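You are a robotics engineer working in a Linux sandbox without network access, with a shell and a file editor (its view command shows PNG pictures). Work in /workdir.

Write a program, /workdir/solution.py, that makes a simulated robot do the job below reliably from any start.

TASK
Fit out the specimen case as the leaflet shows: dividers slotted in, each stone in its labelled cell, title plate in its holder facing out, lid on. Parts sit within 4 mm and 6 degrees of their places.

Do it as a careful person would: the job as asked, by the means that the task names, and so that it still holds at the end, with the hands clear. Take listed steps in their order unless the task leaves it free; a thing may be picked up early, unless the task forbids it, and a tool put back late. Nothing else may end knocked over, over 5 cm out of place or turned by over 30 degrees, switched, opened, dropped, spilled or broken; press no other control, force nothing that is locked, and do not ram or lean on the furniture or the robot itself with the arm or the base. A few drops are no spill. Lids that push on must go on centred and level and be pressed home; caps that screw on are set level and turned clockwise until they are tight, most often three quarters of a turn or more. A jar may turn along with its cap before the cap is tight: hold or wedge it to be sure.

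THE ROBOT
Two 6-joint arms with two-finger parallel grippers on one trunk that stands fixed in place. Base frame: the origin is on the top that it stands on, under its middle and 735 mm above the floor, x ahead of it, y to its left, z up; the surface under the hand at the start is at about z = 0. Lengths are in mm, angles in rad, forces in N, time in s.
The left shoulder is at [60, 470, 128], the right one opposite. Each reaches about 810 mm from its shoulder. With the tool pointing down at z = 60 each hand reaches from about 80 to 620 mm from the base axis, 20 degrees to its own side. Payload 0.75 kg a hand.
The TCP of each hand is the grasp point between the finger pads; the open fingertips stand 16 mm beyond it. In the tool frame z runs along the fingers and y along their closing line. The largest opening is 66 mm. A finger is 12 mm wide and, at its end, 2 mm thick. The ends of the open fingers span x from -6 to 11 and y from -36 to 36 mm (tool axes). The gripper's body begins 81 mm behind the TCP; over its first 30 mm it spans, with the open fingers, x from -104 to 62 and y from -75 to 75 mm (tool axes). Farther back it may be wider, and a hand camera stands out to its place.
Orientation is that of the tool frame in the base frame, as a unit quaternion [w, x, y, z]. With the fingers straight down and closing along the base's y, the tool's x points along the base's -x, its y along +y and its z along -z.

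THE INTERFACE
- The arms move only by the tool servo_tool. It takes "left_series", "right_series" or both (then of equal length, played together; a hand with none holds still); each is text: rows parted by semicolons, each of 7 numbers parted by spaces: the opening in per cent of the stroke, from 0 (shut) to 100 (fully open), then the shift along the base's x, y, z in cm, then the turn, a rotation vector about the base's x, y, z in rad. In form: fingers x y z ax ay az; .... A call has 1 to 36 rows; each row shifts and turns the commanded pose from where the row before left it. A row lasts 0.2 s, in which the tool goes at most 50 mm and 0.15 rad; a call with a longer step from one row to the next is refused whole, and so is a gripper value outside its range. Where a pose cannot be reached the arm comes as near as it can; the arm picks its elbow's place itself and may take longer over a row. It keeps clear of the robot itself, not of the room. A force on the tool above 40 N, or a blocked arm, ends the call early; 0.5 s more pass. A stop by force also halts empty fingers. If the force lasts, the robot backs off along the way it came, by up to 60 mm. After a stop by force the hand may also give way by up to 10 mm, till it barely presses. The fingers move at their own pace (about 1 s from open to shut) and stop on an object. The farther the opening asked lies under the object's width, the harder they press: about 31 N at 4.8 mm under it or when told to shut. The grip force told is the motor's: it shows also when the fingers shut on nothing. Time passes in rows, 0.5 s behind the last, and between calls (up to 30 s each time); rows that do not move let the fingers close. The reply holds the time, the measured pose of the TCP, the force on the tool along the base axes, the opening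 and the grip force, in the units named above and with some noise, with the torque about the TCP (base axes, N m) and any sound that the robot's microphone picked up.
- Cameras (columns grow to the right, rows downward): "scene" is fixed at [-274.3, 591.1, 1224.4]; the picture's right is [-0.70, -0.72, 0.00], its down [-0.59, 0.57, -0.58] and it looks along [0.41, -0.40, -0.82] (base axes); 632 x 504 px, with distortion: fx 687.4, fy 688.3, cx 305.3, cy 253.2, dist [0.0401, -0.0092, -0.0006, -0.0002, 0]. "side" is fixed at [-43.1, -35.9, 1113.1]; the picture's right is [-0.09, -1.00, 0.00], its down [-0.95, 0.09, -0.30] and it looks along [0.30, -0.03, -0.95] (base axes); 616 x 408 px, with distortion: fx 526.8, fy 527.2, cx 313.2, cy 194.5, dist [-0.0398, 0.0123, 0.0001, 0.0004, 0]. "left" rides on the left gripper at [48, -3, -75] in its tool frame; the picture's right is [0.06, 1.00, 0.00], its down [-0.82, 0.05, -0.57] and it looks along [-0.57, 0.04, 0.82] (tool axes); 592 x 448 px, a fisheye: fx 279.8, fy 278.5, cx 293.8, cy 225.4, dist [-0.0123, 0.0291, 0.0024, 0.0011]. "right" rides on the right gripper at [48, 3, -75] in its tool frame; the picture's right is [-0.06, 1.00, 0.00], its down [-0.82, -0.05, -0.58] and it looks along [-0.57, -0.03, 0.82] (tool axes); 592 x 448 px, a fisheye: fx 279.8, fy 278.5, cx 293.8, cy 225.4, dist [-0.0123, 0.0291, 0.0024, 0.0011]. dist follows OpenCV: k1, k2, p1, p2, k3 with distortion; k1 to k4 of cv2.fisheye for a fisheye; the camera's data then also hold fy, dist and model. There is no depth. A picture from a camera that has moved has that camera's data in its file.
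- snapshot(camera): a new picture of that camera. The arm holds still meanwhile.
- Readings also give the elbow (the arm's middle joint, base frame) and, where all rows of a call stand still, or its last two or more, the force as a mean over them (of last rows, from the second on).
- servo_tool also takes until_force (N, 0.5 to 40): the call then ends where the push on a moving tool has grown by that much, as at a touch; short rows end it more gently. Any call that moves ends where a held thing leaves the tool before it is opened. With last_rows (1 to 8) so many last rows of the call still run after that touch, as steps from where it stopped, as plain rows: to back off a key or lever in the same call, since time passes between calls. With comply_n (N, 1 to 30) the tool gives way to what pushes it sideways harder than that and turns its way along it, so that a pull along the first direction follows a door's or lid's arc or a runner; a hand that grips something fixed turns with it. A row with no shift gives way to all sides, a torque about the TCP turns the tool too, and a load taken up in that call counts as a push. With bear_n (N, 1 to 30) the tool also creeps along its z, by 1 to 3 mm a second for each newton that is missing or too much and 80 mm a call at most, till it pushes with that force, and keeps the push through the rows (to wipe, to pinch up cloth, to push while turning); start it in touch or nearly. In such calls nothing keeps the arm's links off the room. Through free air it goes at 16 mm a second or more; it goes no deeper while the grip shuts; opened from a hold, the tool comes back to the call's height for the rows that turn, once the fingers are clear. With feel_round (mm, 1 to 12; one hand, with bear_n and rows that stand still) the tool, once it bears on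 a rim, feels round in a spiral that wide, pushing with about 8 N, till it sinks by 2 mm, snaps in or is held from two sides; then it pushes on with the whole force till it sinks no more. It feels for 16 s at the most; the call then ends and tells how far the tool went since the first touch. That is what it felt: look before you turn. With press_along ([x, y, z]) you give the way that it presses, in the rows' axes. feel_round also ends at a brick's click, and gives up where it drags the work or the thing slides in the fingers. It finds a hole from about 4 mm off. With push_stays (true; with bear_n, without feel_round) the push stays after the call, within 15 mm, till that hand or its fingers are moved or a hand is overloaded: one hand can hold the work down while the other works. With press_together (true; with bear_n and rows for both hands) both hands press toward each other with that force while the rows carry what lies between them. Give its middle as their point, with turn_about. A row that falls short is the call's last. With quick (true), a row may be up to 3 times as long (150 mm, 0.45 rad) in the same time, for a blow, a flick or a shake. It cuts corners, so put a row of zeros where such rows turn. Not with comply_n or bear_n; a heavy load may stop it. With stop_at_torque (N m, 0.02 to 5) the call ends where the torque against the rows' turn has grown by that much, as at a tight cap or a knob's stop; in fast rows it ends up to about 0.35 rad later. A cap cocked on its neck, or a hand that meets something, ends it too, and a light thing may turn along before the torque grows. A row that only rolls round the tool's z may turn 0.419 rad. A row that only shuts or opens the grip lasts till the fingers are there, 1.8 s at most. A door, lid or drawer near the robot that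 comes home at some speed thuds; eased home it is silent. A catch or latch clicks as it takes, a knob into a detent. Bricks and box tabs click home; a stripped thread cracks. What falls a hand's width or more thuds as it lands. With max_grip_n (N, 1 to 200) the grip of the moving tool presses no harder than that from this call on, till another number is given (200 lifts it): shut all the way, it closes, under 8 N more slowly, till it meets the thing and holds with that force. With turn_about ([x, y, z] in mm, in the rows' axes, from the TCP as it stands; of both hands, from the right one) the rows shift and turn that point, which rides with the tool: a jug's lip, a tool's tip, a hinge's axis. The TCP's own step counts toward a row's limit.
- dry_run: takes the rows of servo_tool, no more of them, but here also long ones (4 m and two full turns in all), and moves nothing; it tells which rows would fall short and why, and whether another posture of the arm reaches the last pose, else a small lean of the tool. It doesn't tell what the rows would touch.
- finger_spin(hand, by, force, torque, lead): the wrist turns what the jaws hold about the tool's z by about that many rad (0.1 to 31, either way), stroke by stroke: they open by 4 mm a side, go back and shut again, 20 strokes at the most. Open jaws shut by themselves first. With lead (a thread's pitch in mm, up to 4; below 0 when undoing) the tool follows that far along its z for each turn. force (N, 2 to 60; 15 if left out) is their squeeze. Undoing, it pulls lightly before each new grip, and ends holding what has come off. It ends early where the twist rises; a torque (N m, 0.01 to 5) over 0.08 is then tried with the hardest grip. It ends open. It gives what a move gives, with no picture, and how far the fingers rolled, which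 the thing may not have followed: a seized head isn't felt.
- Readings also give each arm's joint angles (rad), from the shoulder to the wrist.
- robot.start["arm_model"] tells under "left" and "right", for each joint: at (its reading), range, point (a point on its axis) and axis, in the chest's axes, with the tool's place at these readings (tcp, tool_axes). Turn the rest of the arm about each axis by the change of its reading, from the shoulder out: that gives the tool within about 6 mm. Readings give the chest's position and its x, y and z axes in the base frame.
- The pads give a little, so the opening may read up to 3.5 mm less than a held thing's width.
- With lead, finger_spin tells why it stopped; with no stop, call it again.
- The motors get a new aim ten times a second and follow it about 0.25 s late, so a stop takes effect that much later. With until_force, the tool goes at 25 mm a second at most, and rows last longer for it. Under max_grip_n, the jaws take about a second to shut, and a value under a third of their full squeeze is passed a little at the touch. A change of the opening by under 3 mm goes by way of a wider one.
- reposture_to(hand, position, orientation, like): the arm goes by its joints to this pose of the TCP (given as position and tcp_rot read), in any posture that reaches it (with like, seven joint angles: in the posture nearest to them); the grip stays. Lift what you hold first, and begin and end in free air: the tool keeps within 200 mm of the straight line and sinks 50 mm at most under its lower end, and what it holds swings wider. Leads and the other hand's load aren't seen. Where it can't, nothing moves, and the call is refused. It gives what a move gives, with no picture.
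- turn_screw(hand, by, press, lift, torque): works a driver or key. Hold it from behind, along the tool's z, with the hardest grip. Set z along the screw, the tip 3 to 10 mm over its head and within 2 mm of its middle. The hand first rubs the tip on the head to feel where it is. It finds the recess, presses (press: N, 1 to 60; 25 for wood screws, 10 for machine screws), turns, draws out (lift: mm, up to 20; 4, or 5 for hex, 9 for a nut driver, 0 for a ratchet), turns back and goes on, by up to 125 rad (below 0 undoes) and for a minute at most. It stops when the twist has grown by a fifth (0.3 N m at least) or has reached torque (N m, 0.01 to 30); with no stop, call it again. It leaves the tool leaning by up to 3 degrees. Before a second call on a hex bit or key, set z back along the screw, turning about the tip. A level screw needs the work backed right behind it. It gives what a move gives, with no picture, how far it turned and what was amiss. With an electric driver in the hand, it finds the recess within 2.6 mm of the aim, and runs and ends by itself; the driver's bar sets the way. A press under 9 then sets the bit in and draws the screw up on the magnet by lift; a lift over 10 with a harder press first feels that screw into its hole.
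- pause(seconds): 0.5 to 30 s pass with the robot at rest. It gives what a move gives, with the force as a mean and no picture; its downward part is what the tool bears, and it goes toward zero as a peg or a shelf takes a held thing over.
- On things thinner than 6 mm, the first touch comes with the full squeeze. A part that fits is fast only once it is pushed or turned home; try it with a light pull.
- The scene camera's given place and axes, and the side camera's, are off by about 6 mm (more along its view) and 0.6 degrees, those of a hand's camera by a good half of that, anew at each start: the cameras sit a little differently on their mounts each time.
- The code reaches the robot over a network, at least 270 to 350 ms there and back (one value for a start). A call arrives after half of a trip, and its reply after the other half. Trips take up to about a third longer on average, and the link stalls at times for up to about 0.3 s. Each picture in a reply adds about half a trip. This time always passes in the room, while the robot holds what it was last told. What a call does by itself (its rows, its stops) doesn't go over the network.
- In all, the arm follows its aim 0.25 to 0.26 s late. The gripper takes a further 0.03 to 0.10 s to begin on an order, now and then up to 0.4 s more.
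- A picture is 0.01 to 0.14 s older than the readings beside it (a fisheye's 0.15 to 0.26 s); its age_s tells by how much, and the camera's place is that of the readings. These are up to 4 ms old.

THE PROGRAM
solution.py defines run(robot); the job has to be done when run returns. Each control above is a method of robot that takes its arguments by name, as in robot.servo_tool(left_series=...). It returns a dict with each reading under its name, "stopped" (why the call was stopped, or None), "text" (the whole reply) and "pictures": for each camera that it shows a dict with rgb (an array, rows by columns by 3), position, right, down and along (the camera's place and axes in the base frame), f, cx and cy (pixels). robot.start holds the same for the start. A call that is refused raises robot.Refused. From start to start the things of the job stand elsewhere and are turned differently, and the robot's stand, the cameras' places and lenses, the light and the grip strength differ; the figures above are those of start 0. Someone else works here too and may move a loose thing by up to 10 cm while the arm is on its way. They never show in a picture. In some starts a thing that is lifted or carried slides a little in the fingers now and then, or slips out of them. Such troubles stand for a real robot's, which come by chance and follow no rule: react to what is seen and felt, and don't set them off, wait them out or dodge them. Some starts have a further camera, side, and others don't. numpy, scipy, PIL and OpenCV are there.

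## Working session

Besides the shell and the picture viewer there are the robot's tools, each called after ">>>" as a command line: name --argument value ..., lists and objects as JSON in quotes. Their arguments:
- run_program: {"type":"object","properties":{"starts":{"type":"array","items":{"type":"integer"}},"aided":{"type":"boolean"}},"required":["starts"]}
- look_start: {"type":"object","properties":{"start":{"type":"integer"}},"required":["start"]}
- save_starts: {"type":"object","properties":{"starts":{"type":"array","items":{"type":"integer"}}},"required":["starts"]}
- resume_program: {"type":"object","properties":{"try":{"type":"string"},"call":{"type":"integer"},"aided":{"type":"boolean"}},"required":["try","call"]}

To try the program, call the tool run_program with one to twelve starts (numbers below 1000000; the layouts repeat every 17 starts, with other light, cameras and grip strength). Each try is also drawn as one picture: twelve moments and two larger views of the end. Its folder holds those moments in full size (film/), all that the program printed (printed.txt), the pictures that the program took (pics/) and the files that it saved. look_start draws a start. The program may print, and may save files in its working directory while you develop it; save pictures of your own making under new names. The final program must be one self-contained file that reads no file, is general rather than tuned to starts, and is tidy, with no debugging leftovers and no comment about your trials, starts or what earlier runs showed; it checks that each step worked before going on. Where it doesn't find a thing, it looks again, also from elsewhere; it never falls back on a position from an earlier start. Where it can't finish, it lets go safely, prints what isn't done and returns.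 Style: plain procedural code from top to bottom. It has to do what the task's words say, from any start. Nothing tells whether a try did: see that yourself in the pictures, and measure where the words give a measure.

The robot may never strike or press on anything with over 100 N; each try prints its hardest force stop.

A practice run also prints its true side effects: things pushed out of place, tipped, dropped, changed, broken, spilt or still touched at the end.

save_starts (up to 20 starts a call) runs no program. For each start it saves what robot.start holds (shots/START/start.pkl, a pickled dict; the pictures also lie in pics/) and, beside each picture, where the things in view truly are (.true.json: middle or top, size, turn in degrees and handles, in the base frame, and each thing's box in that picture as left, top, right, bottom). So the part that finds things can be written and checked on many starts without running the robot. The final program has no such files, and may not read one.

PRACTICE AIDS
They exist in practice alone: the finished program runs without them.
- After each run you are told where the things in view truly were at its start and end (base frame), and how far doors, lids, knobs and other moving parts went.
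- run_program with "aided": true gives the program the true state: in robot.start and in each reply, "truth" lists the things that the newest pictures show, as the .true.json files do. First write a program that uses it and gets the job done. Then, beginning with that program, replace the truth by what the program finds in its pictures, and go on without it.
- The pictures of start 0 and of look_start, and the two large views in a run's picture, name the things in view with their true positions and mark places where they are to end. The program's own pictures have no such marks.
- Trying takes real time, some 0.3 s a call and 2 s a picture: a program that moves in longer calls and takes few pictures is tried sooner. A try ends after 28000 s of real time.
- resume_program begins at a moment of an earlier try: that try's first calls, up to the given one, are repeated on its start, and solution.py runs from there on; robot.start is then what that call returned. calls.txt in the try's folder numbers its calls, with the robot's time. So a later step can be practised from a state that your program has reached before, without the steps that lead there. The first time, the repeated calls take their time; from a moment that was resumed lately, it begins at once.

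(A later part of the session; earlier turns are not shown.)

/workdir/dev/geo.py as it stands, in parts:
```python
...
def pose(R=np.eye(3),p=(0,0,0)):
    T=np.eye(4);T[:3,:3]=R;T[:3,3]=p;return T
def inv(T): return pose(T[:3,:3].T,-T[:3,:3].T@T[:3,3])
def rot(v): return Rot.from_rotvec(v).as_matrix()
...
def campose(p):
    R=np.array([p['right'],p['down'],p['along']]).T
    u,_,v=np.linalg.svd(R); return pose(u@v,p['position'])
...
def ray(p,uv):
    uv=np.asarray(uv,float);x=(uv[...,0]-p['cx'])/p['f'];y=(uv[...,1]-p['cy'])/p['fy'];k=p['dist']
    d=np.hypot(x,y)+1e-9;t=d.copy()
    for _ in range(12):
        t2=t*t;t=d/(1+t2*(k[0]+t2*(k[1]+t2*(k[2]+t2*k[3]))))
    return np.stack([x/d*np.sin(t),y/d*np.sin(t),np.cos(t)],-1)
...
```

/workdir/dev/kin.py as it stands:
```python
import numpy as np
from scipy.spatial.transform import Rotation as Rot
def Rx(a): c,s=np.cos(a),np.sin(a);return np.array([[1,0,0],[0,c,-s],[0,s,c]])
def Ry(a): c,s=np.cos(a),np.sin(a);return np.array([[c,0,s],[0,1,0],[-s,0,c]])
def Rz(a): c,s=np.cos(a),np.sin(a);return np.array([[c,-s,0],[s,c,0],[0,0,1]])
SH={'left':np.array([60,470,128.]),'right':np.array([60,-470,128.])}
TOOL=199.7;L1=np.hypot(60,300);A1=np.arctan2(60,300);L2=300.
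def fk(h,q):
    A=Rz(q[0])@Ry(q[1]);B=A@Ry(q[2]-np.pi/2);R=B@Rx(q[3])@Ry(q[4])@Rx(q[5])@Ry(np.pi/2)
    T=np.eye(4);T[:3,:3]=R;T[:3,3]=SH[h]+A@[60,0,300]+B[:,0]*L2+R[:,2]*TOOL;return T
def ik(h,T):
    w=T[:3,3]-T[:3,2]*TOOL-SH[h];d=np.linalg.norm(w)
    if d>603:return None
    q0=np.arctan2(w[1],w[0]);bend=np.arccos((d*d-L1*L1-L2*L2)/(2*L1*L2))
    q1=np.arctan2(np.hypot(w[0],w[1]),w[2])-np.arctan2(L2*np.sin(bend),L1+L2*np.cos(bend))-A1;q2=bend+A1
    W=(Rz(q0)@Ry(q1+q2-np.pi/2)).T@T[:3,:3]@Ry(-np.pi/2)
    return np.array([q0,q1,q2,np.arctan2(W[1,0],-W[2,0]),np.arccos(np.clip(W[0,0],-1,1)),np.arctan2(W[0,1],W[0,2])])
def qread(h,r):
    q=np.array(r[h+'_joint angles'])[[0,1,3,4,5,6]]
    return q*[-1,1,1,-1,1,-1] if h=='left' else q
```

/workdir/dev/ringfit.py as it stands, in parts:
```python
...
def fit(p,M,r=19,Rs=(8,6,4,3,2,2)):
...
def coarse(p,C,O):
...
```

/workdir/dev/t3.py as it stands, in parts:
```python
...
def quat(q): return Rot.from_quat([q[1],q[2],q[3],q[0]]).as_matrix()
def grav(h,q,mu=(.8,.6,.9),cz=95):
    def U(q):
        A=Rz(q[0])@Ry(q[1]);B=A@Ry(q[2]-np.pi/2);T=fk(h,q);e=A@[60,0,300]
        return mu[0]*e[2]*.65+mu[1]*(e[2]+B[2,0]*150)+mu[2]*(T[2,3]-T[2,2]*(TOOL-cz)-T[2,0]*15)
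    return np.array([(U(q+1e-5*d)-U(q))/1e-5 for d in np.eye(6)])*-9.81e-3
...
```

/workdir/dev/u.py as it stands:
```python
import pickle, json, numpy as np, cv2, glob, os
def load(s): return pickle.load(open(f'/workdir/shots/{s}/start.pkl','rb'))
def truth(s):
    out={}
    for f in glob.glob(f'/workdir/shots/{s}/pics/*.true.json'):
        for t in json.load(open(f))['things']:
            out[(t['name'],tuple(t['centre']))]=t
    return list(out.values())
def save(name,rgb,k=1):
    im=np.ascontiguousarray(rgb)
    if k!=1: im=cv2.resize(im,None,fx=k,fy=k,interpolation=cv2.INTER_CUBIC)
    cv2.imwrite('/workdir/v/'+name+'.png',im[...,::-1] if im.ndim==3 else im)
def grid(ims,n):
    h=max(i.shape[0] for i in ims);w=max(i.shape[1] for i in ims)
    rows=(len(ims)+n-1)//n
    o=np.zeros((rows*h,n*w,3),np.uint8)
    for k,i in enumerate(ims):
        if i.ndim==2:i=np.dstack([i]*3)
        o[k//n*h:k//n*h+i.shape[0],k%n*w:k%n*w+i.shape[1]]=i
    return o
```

```bash
cd /workdir/dev; cat > t5.py <<'E'
from ringfit import *
from kin import *
import sys
out={}
for s,y in ((0,0),(1,50),(8,-50)):
    L=pickle.load(open(f'../runs/005_start{s}/log.pkl','rb'));O=pose(p=(396.9,y,19.4));prevq={};D=[]
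    for e in L:
        if e['kind']=='move':
            q=qread(e['h'],e['r']);sg=np.sign(q-prevq.get(e['h'],q));prevq[e['h']]=q
        if e['kind']=='pic':
            p=e['pic'];C=campose(p);r=fit(p,coarse(p,C,O),18.6)
            if r is None or len(r[1])<110 or r[4].std()>.22: continue
            D.append(dict(h=e['c'],C=C,Ct=O@inv(r[0]),n=len(r[1]),sg=sg,r=e['r'],pic=p))
    out[s]=D;print(s,len(D))
pickle.dump(out,open('calib.pkl','wb'))
E
time python3 t5.py; cat > t6.py <<'E'
from t3 import *
from scipy.optimize import least_squares
out=pickle.load(open('calib.pkl','rb'))
def vec(T): return np.r_[T[:3,3],Rot.from_matrix(T[:3,:3]).as_rotvec()]
for s,D in out.items():
    st=load(s)
    for h in ('right','left'):
        m=st['arm_model'][h];T=pose(np.array(m['tool_axes']).T,np.array(m['tcp'])+[0,0,128]);X=inv(T)@campose(st['pictures'][h])
        d=[e for e in D if e['h']==h]
        Xs=np.array([vec(inv(pose(quat(e['r'][h+'_tcp_rot']),e['r'][h+'_position']))@e['C']) for e in d]);x=Xs.mean(0);X=pose(rot(x[3:]),x[:3])
        print(s,h,len(d),x.round(4),Xs.std(0).round(3))
        for e in d: e['q']=ik(h,e['C']@inv(X));e['g']=grav(h,e['q'])
        def f(p,use):
            p=p*use;res=[]
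            for e in d:
                q=e['q']+p[:6]+p[6:12]*e['g']+p[12:18]*e['sg']
                C=fk(h,q)@pose(rot(p[21:24]),p[18:21])@X;C=pose(rot(p[27:30]),p[24:27])@C
                E=inv(e['Ct']@inv(X))@C@inv(X);v=vec(E);res.append(np.r_[v[:3],v[3:]*200])
            return np.array(res)
        sc=np.r_[[.05]*6,[.05]*6,[.02]*6,[4]*3,[.006]*3,[3]*3,[.005]*3]
        for name,use in (('off+mount',np.r_[[1]*6,[0]*12,[1]*6,[0]*6]),('+grav',np.r_[[1]*12,[0]*6,[1]*6,[0]*6]),('+back',np.r_[[1]*24,[0]*6]),('+base',np.ones(30))):
            r=least_squares(lambda p:np.r_[f(p*sc,use).ravel(),p*.5],np.zeros(30),loss='soft_l1',f_scale=1);p=r.x*sc*use
            print('   ',name,np.sqrt((f(p,use)**2).mean(0)).round(2))
            if name in('+back','+base'):print('       off',(p[:6]*1e3).round(0),'grav',(p[6:12]*1e3).round(1),'back',(p[12:18]*1e3).round(1),'mount',p[18:21].round(1),(p[21:24]*1e3).round(0),'base',p[24:27].round(1),(p[27:]*1e3).round(0))
E
python3 t6.py
```

```text
0 56
1 56
8 56
0 right 28 [ 47.433    2.6596 -74.0713  -0.4695  -0.4974   1.5759] [0.381 0.378 0.335 0.002 0.001 0.002]
    off+mount [0.25 0.26 0.33 0.12 0.31 0.15]
    +grav [0.24 0.24 0.26 0.12 0.29 0.14]
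    +back [0.23 0.24 0.25 0.12 0.28 0.15]
       off [  7. -11.  14.  -7. -10.   7.] grav [-0.   1.1 -2.3  0.3  2.7 -9.3] back [-0.1 -0.1 -0.2  0.1 -0.1  0. ] mount [-3.5  1.9  7.6] [-6. -3.  0.] base [0. 0. 0.] [0. 0. 0.]
    +base [0.16 0.15 0.22 0.1  0.16 0.1 ]
       off [ 3.  1.  7. -4. -6.  2.] grav [ 0.   0.4 -2.9 -3.4 -0.1  3.6] back [-0.1 -0.1 -0.2 -0.1 -0.1 -0.1] mount [-3.4  1.9  6.1] [-5. -2.  0.] base [-1.3  0.2 -2.1] [-1. -3. -2.]
0 left 28 [ 48.8713  -3.4226 -74.9043  -0.4889  -0.4609   1.4605] [0.535 0.824 0.196 0.001 0.001 0.001]
    off+mount [0.25 0.34 0.39 0.18 0.19 0.17]
    +grav [0.21 0.23 0.19 0.18 0.2  0.12]
    +back [0.2  0.22 0.17 0.18 0.2  0.12]
       off [  6. -20.  16. -30. -21. -21.] grav [  0.    1.2  -1.2   8.1  -0.4 -32.4] back [ 0.1  0.  -0.3  0.1 -0.   0.1] mount [ 0.6 -0.3 -0.3] [  1. -11.  -0.] base [0. 0. 0.] [0. 0. 0.]
    +base [0.15 0.12 0.14 0.12 0.15 0.06]
       off [  8.  -5.   1. -30. -17. -16.] grav [-0.   0.4 -0.7  0.1 -1.6 -9.6] back [-0.   0.1 -0.2 -0.  -0.  -0.1] mount [ 0.5 -0.1 -1.8] [ 1. -9. -0.] base [-2.1 -0.4 -0.7] [-1. -0.  3.]
1 right 28 [ 48.3943   2.344  -74.0756  -0.4682  -0.4988   1.5761] [0.773 0.415 0.305 0.001 0.001 0.001]
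    off+mount [0.22 0.22 0.17 0.08 0.17 0.07]
    +grav [0.22 0.22 0.17 0.08 0.18 0.07]
    +back [0.22 0.22 0.17 0.08 0.17 0.08]
       off [ 7.  2.  1. -8. -6. 47.] grav [ 0.  -0.2 -0.6  0.6  1.8 -1.2] back [-0.   0.1 -0.1  0.1 -0.1 -0.1] mount [ 2.9 -2.8 -3. ] [4. 0. 1.] base [0. 0. 0.] [0. 0. 0.]
    +base [0.17 0.14 0.11 0.07 0.15 0.07]
       off [ 5.  4. -2. -4. -6. 44.] grav [ 0.  -0.2  0.   0.2  1.6 -0.1] back [-0.  -0.1 -0.2 -0.  -0.  -0.1] mount [ 2.9 -2.8 -2.9] [4. 0. 1.] base [-0.2  0.3 -0.5] [-1. -3. -0.]
1 left 28 [ 48.5362  -1.5632 -74.9316  -0.49    -0.4621   1.4612] [1.195 0.628 0.405 0.001 0.001 0.001]
    off+mount [0.25 0.16 0.19 0.24 0.22 0.06]
    +grav [0.23 0.15 0.15 0.23 0.22 0.07]
    +back [0.23 0.15 0.14 0.23 0.22 0.07]
       off [  7.   5. -10. -22.   6. -11.] grav [ 0.  -0.2  1.8 -4.1 -1.2 -6.6] back [ 0.  -0.1 -0.1  0.  -0.1  0. ] mount [-3.  -3.9 -2. ] [-3.  1. -0.] base [0. 0. 0.] [0. 0. 0.]
    +base [0.19 0.13 0.13 0.14 0.11 0.04]
       off [ 10.  -1.  -3. -24.   7.  -8.] grav [-0.   0.1  1.  -2.1 -2.4 -2.9] back [ 0.1 -0.  -0.2  0.  -0.1 -0. ] mount [-2.9 -3.8 -2.3] [-3.  1. -0.] base [ 0.  -1.8 -1.7] [ 0. -3. -0.]
8 right 28 [ 47.5321   2.2697 -73.8891  -0.4688  -0.4972   1.5747] [0.437 0.457 0.183 0.001 0.001 0.001]
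    off+mount [0.19 0.26 0.16 0.73 0.48 0.15]
    +grav [0.27 0.34 0.17 0.57 0.41 0.17]
    +back [0.27 0.35 0.17 0.56 0.41 0.17]
       off [-30.   3.   7.  63.  22. -65.] grav [ 0.  -0.8 -2.3 -5.4  6.9 -1.3] back [ 0.1  0.1 -0.1 -0.   0.   0.1] mount [-1.  -0.3  0.7] [-5. -4. -1.] base [0. 0. 0.] [0. 0. 0.]
    +base [0.17 0.2  0.16 0.19 0.15 0.09]
       off [-22.  -1.  -2.  60.  22. -55.] grav [-0.  -0.2  0.2 -6.4 -2.8  0.6] back [-0.1 -0.   0.  -0.2 -0.1  0.1] mount [-1.3 -0.1 -0. ] [-4. -2. -1.] base [ 2.3 -3.4  1. ] [3. 3. 2.]
8 left 28 [ 49.4094  -3.6514 -75.2591  -0.4893  -0.4621   1.4597] [0.499 0.978 0.315 0.001 0.001 0.001]
    off+mount [0.51 0.57 0.37 0.36 0.38 0.58]
    +grav [0.42 0.44 0.21 0.42 0.41 0.4 ]
    +back [0.41 0.43 0.2  0.41 0.41 0.39]
       off [ -3.  25. -49.  32.  30. -10.] grav [ 0.  -0.7  4.5 -5.8 12.  67.6] back [ 0.  -0.2 -0.  -0.4 -0.1 -0.6] mount [-2.9  3.5  0.1] [-10.  -2.  -0.] base [0. 0. 0.] [0. 0. 0.]
    +base [0.13 0.15 0.12 0.11 0.1  0.05]
       off [ -5.  -6.  -3.  35.  22. -19.] grav [ 0.   0.3  1.8 -0.3 -3.8  1.4] back [ 0.  -0.2 -0.2 -0.1 -0.2 -0. ] mount [-2.5  3.5 -0.4] [-9. -3. -0.] base [ 3.8 -1.9 -1.1] [ 1.  1. -5.]
real	1m23.337s
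user	1m22.460s
sys	0m0.959s
```

```bash
cd /workdir
cd dev; cat > t7.py <<'E'
from t3 import *
def vec(T): return np.r_[T[:3,3],Rot.from_matrix(T[:3,:3]).as_rotvec()]
for h in ('left','right'):
    V=[]
    for s in range(17):
        st=load(s);m=st['arm_model'][h];R=np.array(m['tool_axes']).T;u,_,v=np.linalg.svd(R)
        V.append(vec(inv(pose(u@v,np.array(m['tcp'])+[0,0,128]))@campose(st['pictures'][h])))
    print(h,np.mean(V,0).round(4),np.std(V,0).round(4))
out=pickle.load(open('calib.pkl','rb'))
ims=[]
for w in (66,20):
    d=[e for e in out[0] if e['h']=='left' and abs(e['r']['left_gripper_width']-w)<2]
    print([e['r']['left_gripper_width'] for e in d])
    im=np.max([e['pic']['rgb'] for e in d],0);im=(255*(im/255.)**.5).astype(np.uint8)
    im=cv2.resize(im[140:448,0:400],None,fx=2,fy=2,interpolation=cv2.INTER_CUBIC)
    for x in range(0,400,50):
        for y in range(150,448,50): cv2.circle(im,(x*2,(y-140)*2),2,(255,0,0),-1)
    ims.append(im)
print(sorted({e['r'][e['h']+'_gripper_width'] for e in out[0]}))
save('a',grid(ims,2))
E
python3 t7.py
```

```text
left [ 48.3519  -2.9612 -74.8289  -0.4905  -0.4614   1.4593] [1.2481 1.1016 0.1221 0.0009 0.0007 0.0011]
right [ 47.8151   3.0972 -74.0173  -0.4694  -0.4977   1.5742] [0.656  0.4832 0.1136 0.0009 0.0008 0.0011]
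[65.9, 65.9, 65.9, 65.9, 65.9, 65.9, 65.9, 65.9, 65.9, 65.9, 65.9, 65.9, 65.9, 65.9, 65.6, 65.6, 65.6, 65.6]
[20.0, 20.0, 20.0, 20.0, 20.0, 20.0]
[3.0, 4.1, 19.4, 20.0, 39.4, 40.0, 65.6, 65.9]
```

View /workdir/v/a.png

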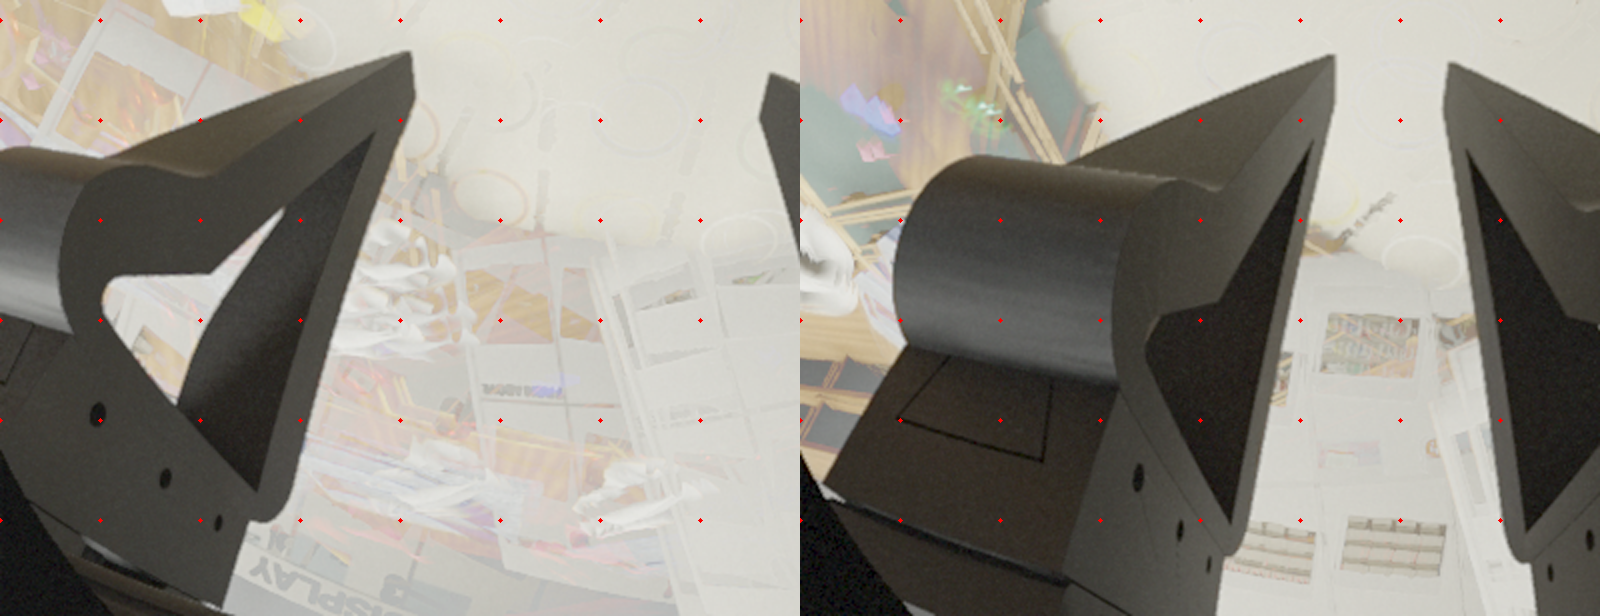

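```bash
cd /workdir/dev; cat > t8.py <<'E'
from t3 import *
out=pickle.load(open('calib.pkl','rb'))
XN={'left':pose(rot([-.4905,-.4614,1.4593]),[48,-3,-74.8]),'right':pose(rot([-.4694,-.4977,1.5742]),[48,3,-74.0])}
for s in (0,1,8):
  for h in ('left','right'):
    d=[e for e in out[s] if e['h']==h]
    dq=np.array([ik(h,e['C']@inv(XN[h]))-ik(h,pose(quat(e['r'][h+'_tcp_rot']),e['r'][h+'_position'])) for e in d])*1e3
    sg=np.array([e['sg'] for e in d])
    print(s,h,'mean',dq.mean(0).round(1),'sd',dq.std(0).round(1),'sign',(dq*sg).mean(0).round(1))
    if s==1 and h=='left':
        for a,b,e in list(zip(dq,sg,d))[:14]: print(a.round(1),b,e['pic']['age_s'])
E
python3 t8.py
```

```text
0 left mean [-1.1 -5.   8.9  0.  -2.3  0.1] sd [0.4 1.5 2.6 1.  1.8 1.2] sign [ 0.1 -0.9 -0.3 -0.  -0.9  0.4]
0 right mean [-1.7  0.7 -1.2  1.1 -0.2 -0.4] sd [0.6 1.1 2.4 1.4 2.2 2.1] sign [0.2 0.1 0.9 0.5 1.  0.2]
1 left mean [ 3.3 -5.1  8.4 -0.5 -3.2  5.4] sd [0.6 1.6 3.2 1.2 2.9 1.8] sign [-0.3 -0.7 -1.3 -0.   0.   0.4]
[ 2.6 -4.8  7.9  0.2 -2.9  4.6] [-1.  1. -1. -1. -1. -1.] 0.243
[ 3.6 -3.5  5.9 -2.2  0.2  6. ] [ 1.  1.  1.  1. -1.  1.] 0.225
[ 3.7 -4.   5.5 -2.2 -0.7  7. ] [-1. -1. -1. -1.  1. -1.] 0.231
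[ 3.1 -4.3  6.7 -0.3 -2.5  3.5] [-1. -1.  1.  1. -1.  1.] 0.226
[ 3.2 -4.7  7.5 -0.3 -2.3  4.6] [ 1.  1. -1. -1.  1. -1.] 0.248
[ 3.4 -2.9  4.1 -0.8 -1.   6.5] [-1.  1. -1. -1.  1.  1.] 0.25
[ 3.1 -5.4 10.6  0.7 -5.   5.8] [ 1.  1.  1.  1. -1. -1.] 0.226
[ 3.5 -5.5  9.2  0.7 -7.4  4.8] [-1. -1.  1.  1. -1.  1.] 0.25
[ 4.  -4.4  7.6 -1.5 -4.1  6.7] [ 1.  1. -1. -1.  1.  1.] 0.223
[ 4.2 -2.7  4.1 -0.6  0.9  7. ] [-1.  1. -1.  1.  1. -1.] 0.239
[ 4.2 -3.7  6.4 -1.4  0.3  5.4] [ 1.  0.  1. -1. -1.  1.] 0.252
[ 5.  -3.9  4.8 -4.7 -0.3 10. ] [-1. -1.  1.  1. -1. -1.] 0.232
[ 2.5 -6.7  9.9  0.1 -4.9  3. ] [-1.  1. -1.  1.  1. -1.] 0.233
[ 2.8 -6.4 10.4  1.3 -4.6  2.5] [ 1.  1.  1. -1. -1. -1.] 0.243
1 right mean [-1.6 -3.3  6.2 -0.2 -2.7  0.8] sd [0.5 1.1 2.4 0.9 1.8 1. ] sign [ 0.4 -0.5 -0.2  0.4  0.1  0.3]
8 left mean [-1.7 -7.6 13.4 -0.9 -5.4 -0.8] sd [0.6 1.5 3.1 1.2 2.4 2.1] sign [0.3 0.1 0.4 0.4 1.6 0.3]
8 right mean [-1.5  4.5 -7.3 -0.2  3.8 -1.7] sd [0.4 2.1 4.1 0.8 2.4 1.4] sign [-0.1  1.6  2.1  0.1  1.4  0.4]
```

```bash
cd /workdir/dev; cat > t6.py <<'E'
from t3 import *
from scipy.optimize import least_squares
out=pickle.load(open('calib.pkl','rb'))
XN={'left':pose(rot([-.4905,-.4614,1.4593]),[48,-3,-74.8]),'right':pose(rot([-.4694,-.4977,1.5742]),[48,3,-74.0])}
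def vec(T): return np.r_[T[:3,3],Rot.from_matrix(T[:3,:3]).as_rotvec()]
for s,D in out.items():
    for h in ('right','left'):
        d=[e for e in D if e['h']==h];X=XN[h]
        Ts=[pose(quat(e['r'][h+'_tcp_rot']),e['r'][h+'_position']) for e in d]
        r=least_squares(lambda p:np.ravel([vec(inv(e['C'])@pose(rot(p[3:6]),p[:3])@T@pose(rot(p[9:]),p[6:9])@X)*[1,1,1,200,200,200] for e,T in zip(d,Ts)]),np.zeros(12))
        print(s,h,'given vs read',(r.x*[1,1,1,1e3,1e3,1e3,1,1,1,1e3,1e3,1e3]).round(1),r.fun.reshape(-1,6).std(0).round(2))
        for e,T in zip(d,Ts): e['q']=ik(h,T);e['g']=grav(h,e['q'])
        def f(p,use):
            p=p*use;res=[]
            for e in d:
                q=e['q']+p[:6]+p[6:12]*e['g']+p[12:18]*e['sg']
                C=fk(h,q)@pose(rot(p[21:24]),p[18:21])@X;C=pose(rot(p[27:30]),p[24:27])@C
                E=inv(e['Ct']@inv(X))@C@inv(X);v=vec(E);res.append(np.r_[v[:3],v[3:]*200])
            return np.array(res)
        sc=np.r_[[.05]*6,[.003]*6,[.02]*6,[4]*3,[.006]*3,[3]*3,[.005]*3]
        for name,use in (('off+mount',np.r_[[1]*6,[0]*12,[1]*6,[0]*6]),('+grav',np.r_[[1]*12,[0]*6,[1]*6,[0]*6]),('+base',np.r_[[1]*12,[0]*6,[1]*12])):
            r=least_squares(lambda p:np.r_[f(p*sc,use).ravel(),p*.2],np.zeros(30),loss='soft_l1',f_scale=1);p=r.x*sc*use
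            print('   ',name,np.sqrt((f(p,use)**2).mean(0)).round(2))
            if name in('+base',):print('       off',(p[:6]*1e3).round(0),'grav',(p[6:12]*1e3).round(1),'mount',p[18:21].round(1),(p[21:24]*1e3).round(0),'base',p[24:27].round(1),(p[27:]*1e3).round(0))
E
python3 t6.py
```

```text
0 right given vs read [ 0.8  1.3 -0.5  1.6  0.  -2.5 -0.  -0.3 -0.7  0.3  0.8 -1. ] [0.23 0.28 0.24 0.2  0.23 0.32]
    off+mount [0.26 0.24 0.23 0.21 0.37 0.33]
    +grav [0.26 0.23 0.21 0.2  0.36 0.33]
    +base [0.13 0.16 0.17 0.21 0.18 0.25]
       off [ 0.  4.  2. -1. -6.  0.] grav [ 0.  -0.1 -1.5 -2.4 -3.1 -0.6] mount [-3.5  1.5  5.6] [-5. -2.  0.] base [-1.5  1.2 -2.8] [-1. -4. -2.]
0 left given vs read [-1.3  0.8  0.2  1.1  0.4  0.3  0.   0.   0.2  0.6  0.6  1.4] [0.15 0.2  0.2  0.2  0.15 0.22]
    off+mount [0.33 0.43 0.48 0.22 0.28 0.27]
    +grav [0.26 0.3  0.19 0.25 0.28 0.24]
    +base [0.15 0.11 0.16 0.16 0.23 0.19]
       off [  7.  -5.  -4. -28. -16. -14.] grav [ 0.   0.6  0.8  1.5 -0.9  0. ] mount [ 0.4 -0.1 -1.3] [ 2. -9. -0.] base [-3.3 -0.5  0.7] [-3. -0.  4.]
1 right given vs read [ 0.3 -0.1 -0.5  0.2  0.4 -2.2  0.  -0.2 -0.5  0.6  0.2  0.1] [0.15 0.28 0.2  0.13 0.16 0.17]
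    off+mount [0.31 0.2  0.28 0.18 0.2  0.19]
    +grav [0.3  0.19 0.27 0.18 0.21 0.17]
    +base [0.21 0.14 0.25 0.16 0.16 0.17]
       off [ 3.  1.  3. -4. -6. 44.] grav [ 0.   0.  -1.3  0.4  1.4  0.5] mount [ 2.9 -3.1 -3.5] [4. 1. 1.] base [-0.8 -0.1 -1.2] [-2. -2. -1.]
1 left given vs read [ 0.4  2.   0.2 -0.2  0.3 -0.4  0.   0.   0.1 -0.  -0.1  1.6] [0.16 0.22 0.21 0.21 0.19 0.3 ]
    off+mount [0.16 0.19 0.19 0.3  0.26 0.26]
    +grav [0.17 0.2  0.19 0.28 0.23 0.27]
    +base [0.12 0.17 0.19 0.27 0.23 0.25]
       off [ 10.   0.   4. -24.   7.  -6.] grav [-0.   0.3 -0.8 -2.  -0.1  0.8] mount [-2.9 -3.7 -2.2] [-3.  1. -0.] base [ 0.7 -0.3 -0.6] [-3. -4. -1.]
8 right given vs read [ 0.8  0.2 -0.6 -0.9  1.  -0.6 -0.  -0.2 -0.8  0.3 -0.3 -0.1] [0.14 0.17 0.14 0.2  0.18 0.15]
    off+mount [0.2  0.23 0.2  0.79 0.5  0.22]
    +grav [0.24 0.31 0.18 0.59 0.4  0.22]
    +base [0.16 0.19 0.15 0.23 0.23 0.17]
       off [-23.   4.  -1.  61.  22. -55.] grav [ 0.  -0.1  0.2 -3.1 -1.1  0.8] mount [-1.4 -0.3 -0.3] [-4. -3. -1.] base [ 3.2 -2.5  2.6] [ 7. -1.  3.]
8 left given vs read [-2.   0.5  0.1 -0.8  0.5  0.3  0.   0.1 -0.   0.4  0.6  1.2] [0.2  0.18 0.21 0.25 0.16 0.18]
    off+mount [0.41 0.41 0.21 0.29 0.4  0.42]
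    +grav [0.38 0.33 0.18 0.34 0.41 0.3 ]
    +base [0.14 0.14 0.16 0.21 0.23 0.14]
       off [ -7. -16.  15.  35.  22. -18.] grav [ 0.   0.9 -1.8 -2.3 -3.3 -0.1] mount [-2.4  3.7 -1. ] [-9. -2. -0.] base [ 2.8 -1.9 -2.7] [ 1.  2. -4.]
```

```bash
cd /workdir/dev; cat > t9.py <<'E'
from t3 import *
p=load(0)['pictures']['left']
X=pose(rot([2e-3,-9e-3,0]),[.4,-.1,-1.3])@pose(rot([-.4905,-.4614,1.4593]),[48,-3,-74.8])
def r(uv): return X[:3,:3]@ray(p,np.array([uv[0]/2-.25,uv[1]/2+140-.25]))
o1=X[:3,3]+[0,33,0];o2=X[:3,3]+[0,10,0]
for n,a,b in (('A',(411,52),(535,56)),('B',(415,98),(535,101)),('C',(290,505),(438,545)),('crease',(210,178),(420,188)),('holetip',(375,131),(513,141)),('cyl in',(60,265),(313,330)),('cyl top',(135,166),(370,180)),('screw',(98,414),(339,478))):
    t=np.linalg.lstsq(np.c_[r(a),-r(b)],o2-o1,rcond=None)[0];print(n,(o1+t[0]*r(a)).round(1),(o2+t[1]*r(b)).round(1))
n1=np.cross(r((400,55)),r((105,158)));n2=np.cross(r((525,59)),r((270,162)))
for z in (16,6,-4,-14,-24,-34):
    print(z,np.linalg.solve([n1,n2,[0,0,1]],[n1@o1,n2@o2,z]).round(1))
for a in ((95,260),(180,157),(25,480),(110,345)):
    d=r(a);print(a,[(o2+d*t).round(0) for t in (40,50,60)])
E
python3 t9.py; python3 -c "
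from u import *
L=pickle.load(open('../runs/004_start0/log.pkl','rb'))
E=[e['pic']['rgb'] for e in L if e['kind']=='pic']
save('a',np.hstack([(255*np.clip(E[k][110:330,170:330]/90.,0,1)**.7).astype(np.uint8) for k in (22,23)]),3.5)"
```

```text
A [ 8.4 -0.2 16.1] [ 8.2 -0.2 16.1]
B [-0.8  0.  15.2] [-0.6 -0.  15.3]
C [-30.   -8.6 -52.5] [-30.5  -8.8 -54.5]
crease [ 18.7  -6.2 -37.7] [ 19.   -6.2 -37.5]
holetip [ 2.1 -2.  -1.7] [ 1.6 -2.1 -2.1]
cyl in [ 24.6  -7.4 -56.6] [ 23.9  -7.4 -57.7]
cyl top [ 25.6  -7.2 -45.5] [ 25.7  -7.2 -45.4]
screw [ 12.4  -7.9 -62. ] [ 12.3  -7.9 -62.1]
16 [ 8.5  0.1 16. ]
6 [10.5 -4.6  6. ]
-4 [12.5 -9.4 -4. ]
-14 [ 14.5 -14.1 -14. ]
-24 [ 16.5 -18.9 -24. ]
-34 [ 18.5 -23.6 -34. ]
(95, 260) [array([ 28., -22., -58.]), array([ 23., -30., -54.]), array([ 18., -37., -50.])]
(180, 157) [array([ 31., -19., -51.]), array([ 26., -25., -45.]), array([ 22., -31., -39.])]
(25, 480) [array([ 23., -23., -71.]), array([ 16., -30., -70.]), array([ 10., -38., -69.])]
(110, 345) [array([ 24., -21., -62.]), array([ 18., -28., -58.]), array([ 12., -35., -55.])]
```

View /workdir/v/a.png

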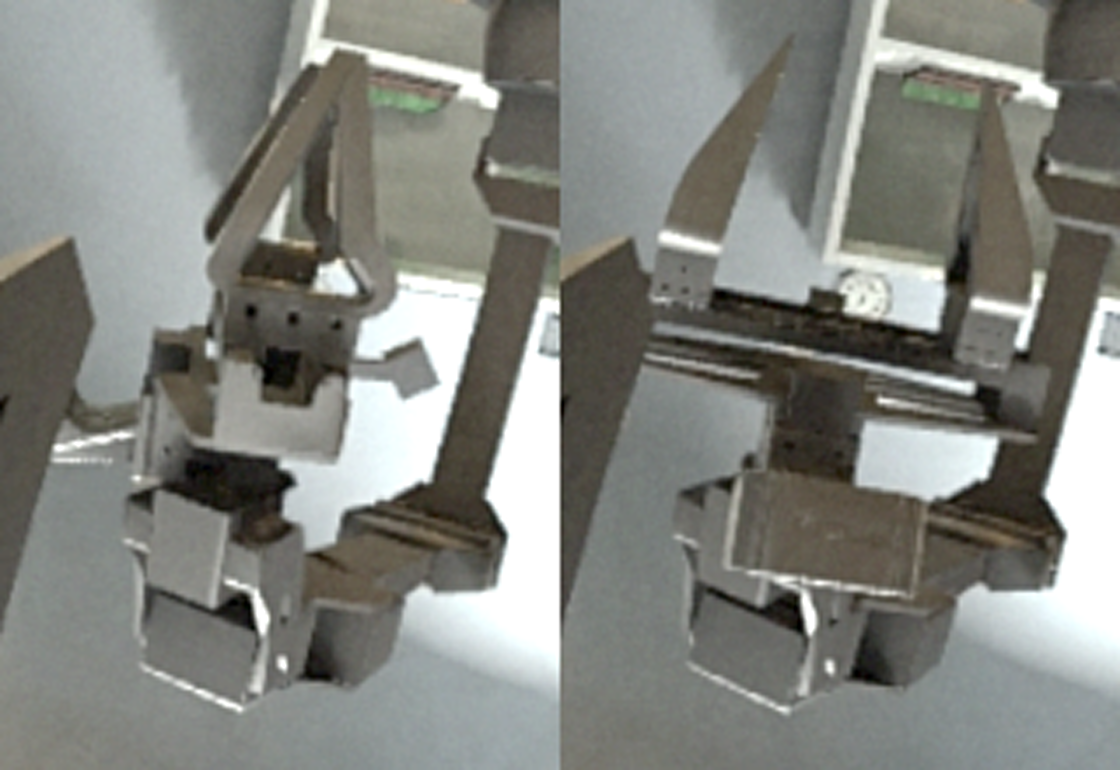

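```bash
cd /workdir; ls; ls dev runs; wc -l dev/*.py
```

```text
dev
pics
runs
shots
solution.py
start0
v
dev:
calib.pkl
geo.py
kin.py
mini.py
ringfit.py
ringposes.pkl
t1.py
t2.py
t3.py
t4.py
t5.py
t6.py
t7.py
t8.py
t9.py
u.py

runs:
002_start3
003_start0
004_start0
005_start0
005_start1
005_start8
   29 dev/geo.py
   20 dev/kin.py
   36 dev/mini.py
   69 dev/ringfit.py
   21 dev/t1.py
   27 dev/t2.py
   32 dev/t3.py
   17 dev/t4.py
   15 dev/t5.py
   24 dev/t6.py
   20 dev/t7.py
   11 dev/t8.py
   12 dev/t9.py
   20 dev/u.py
  353 total
```

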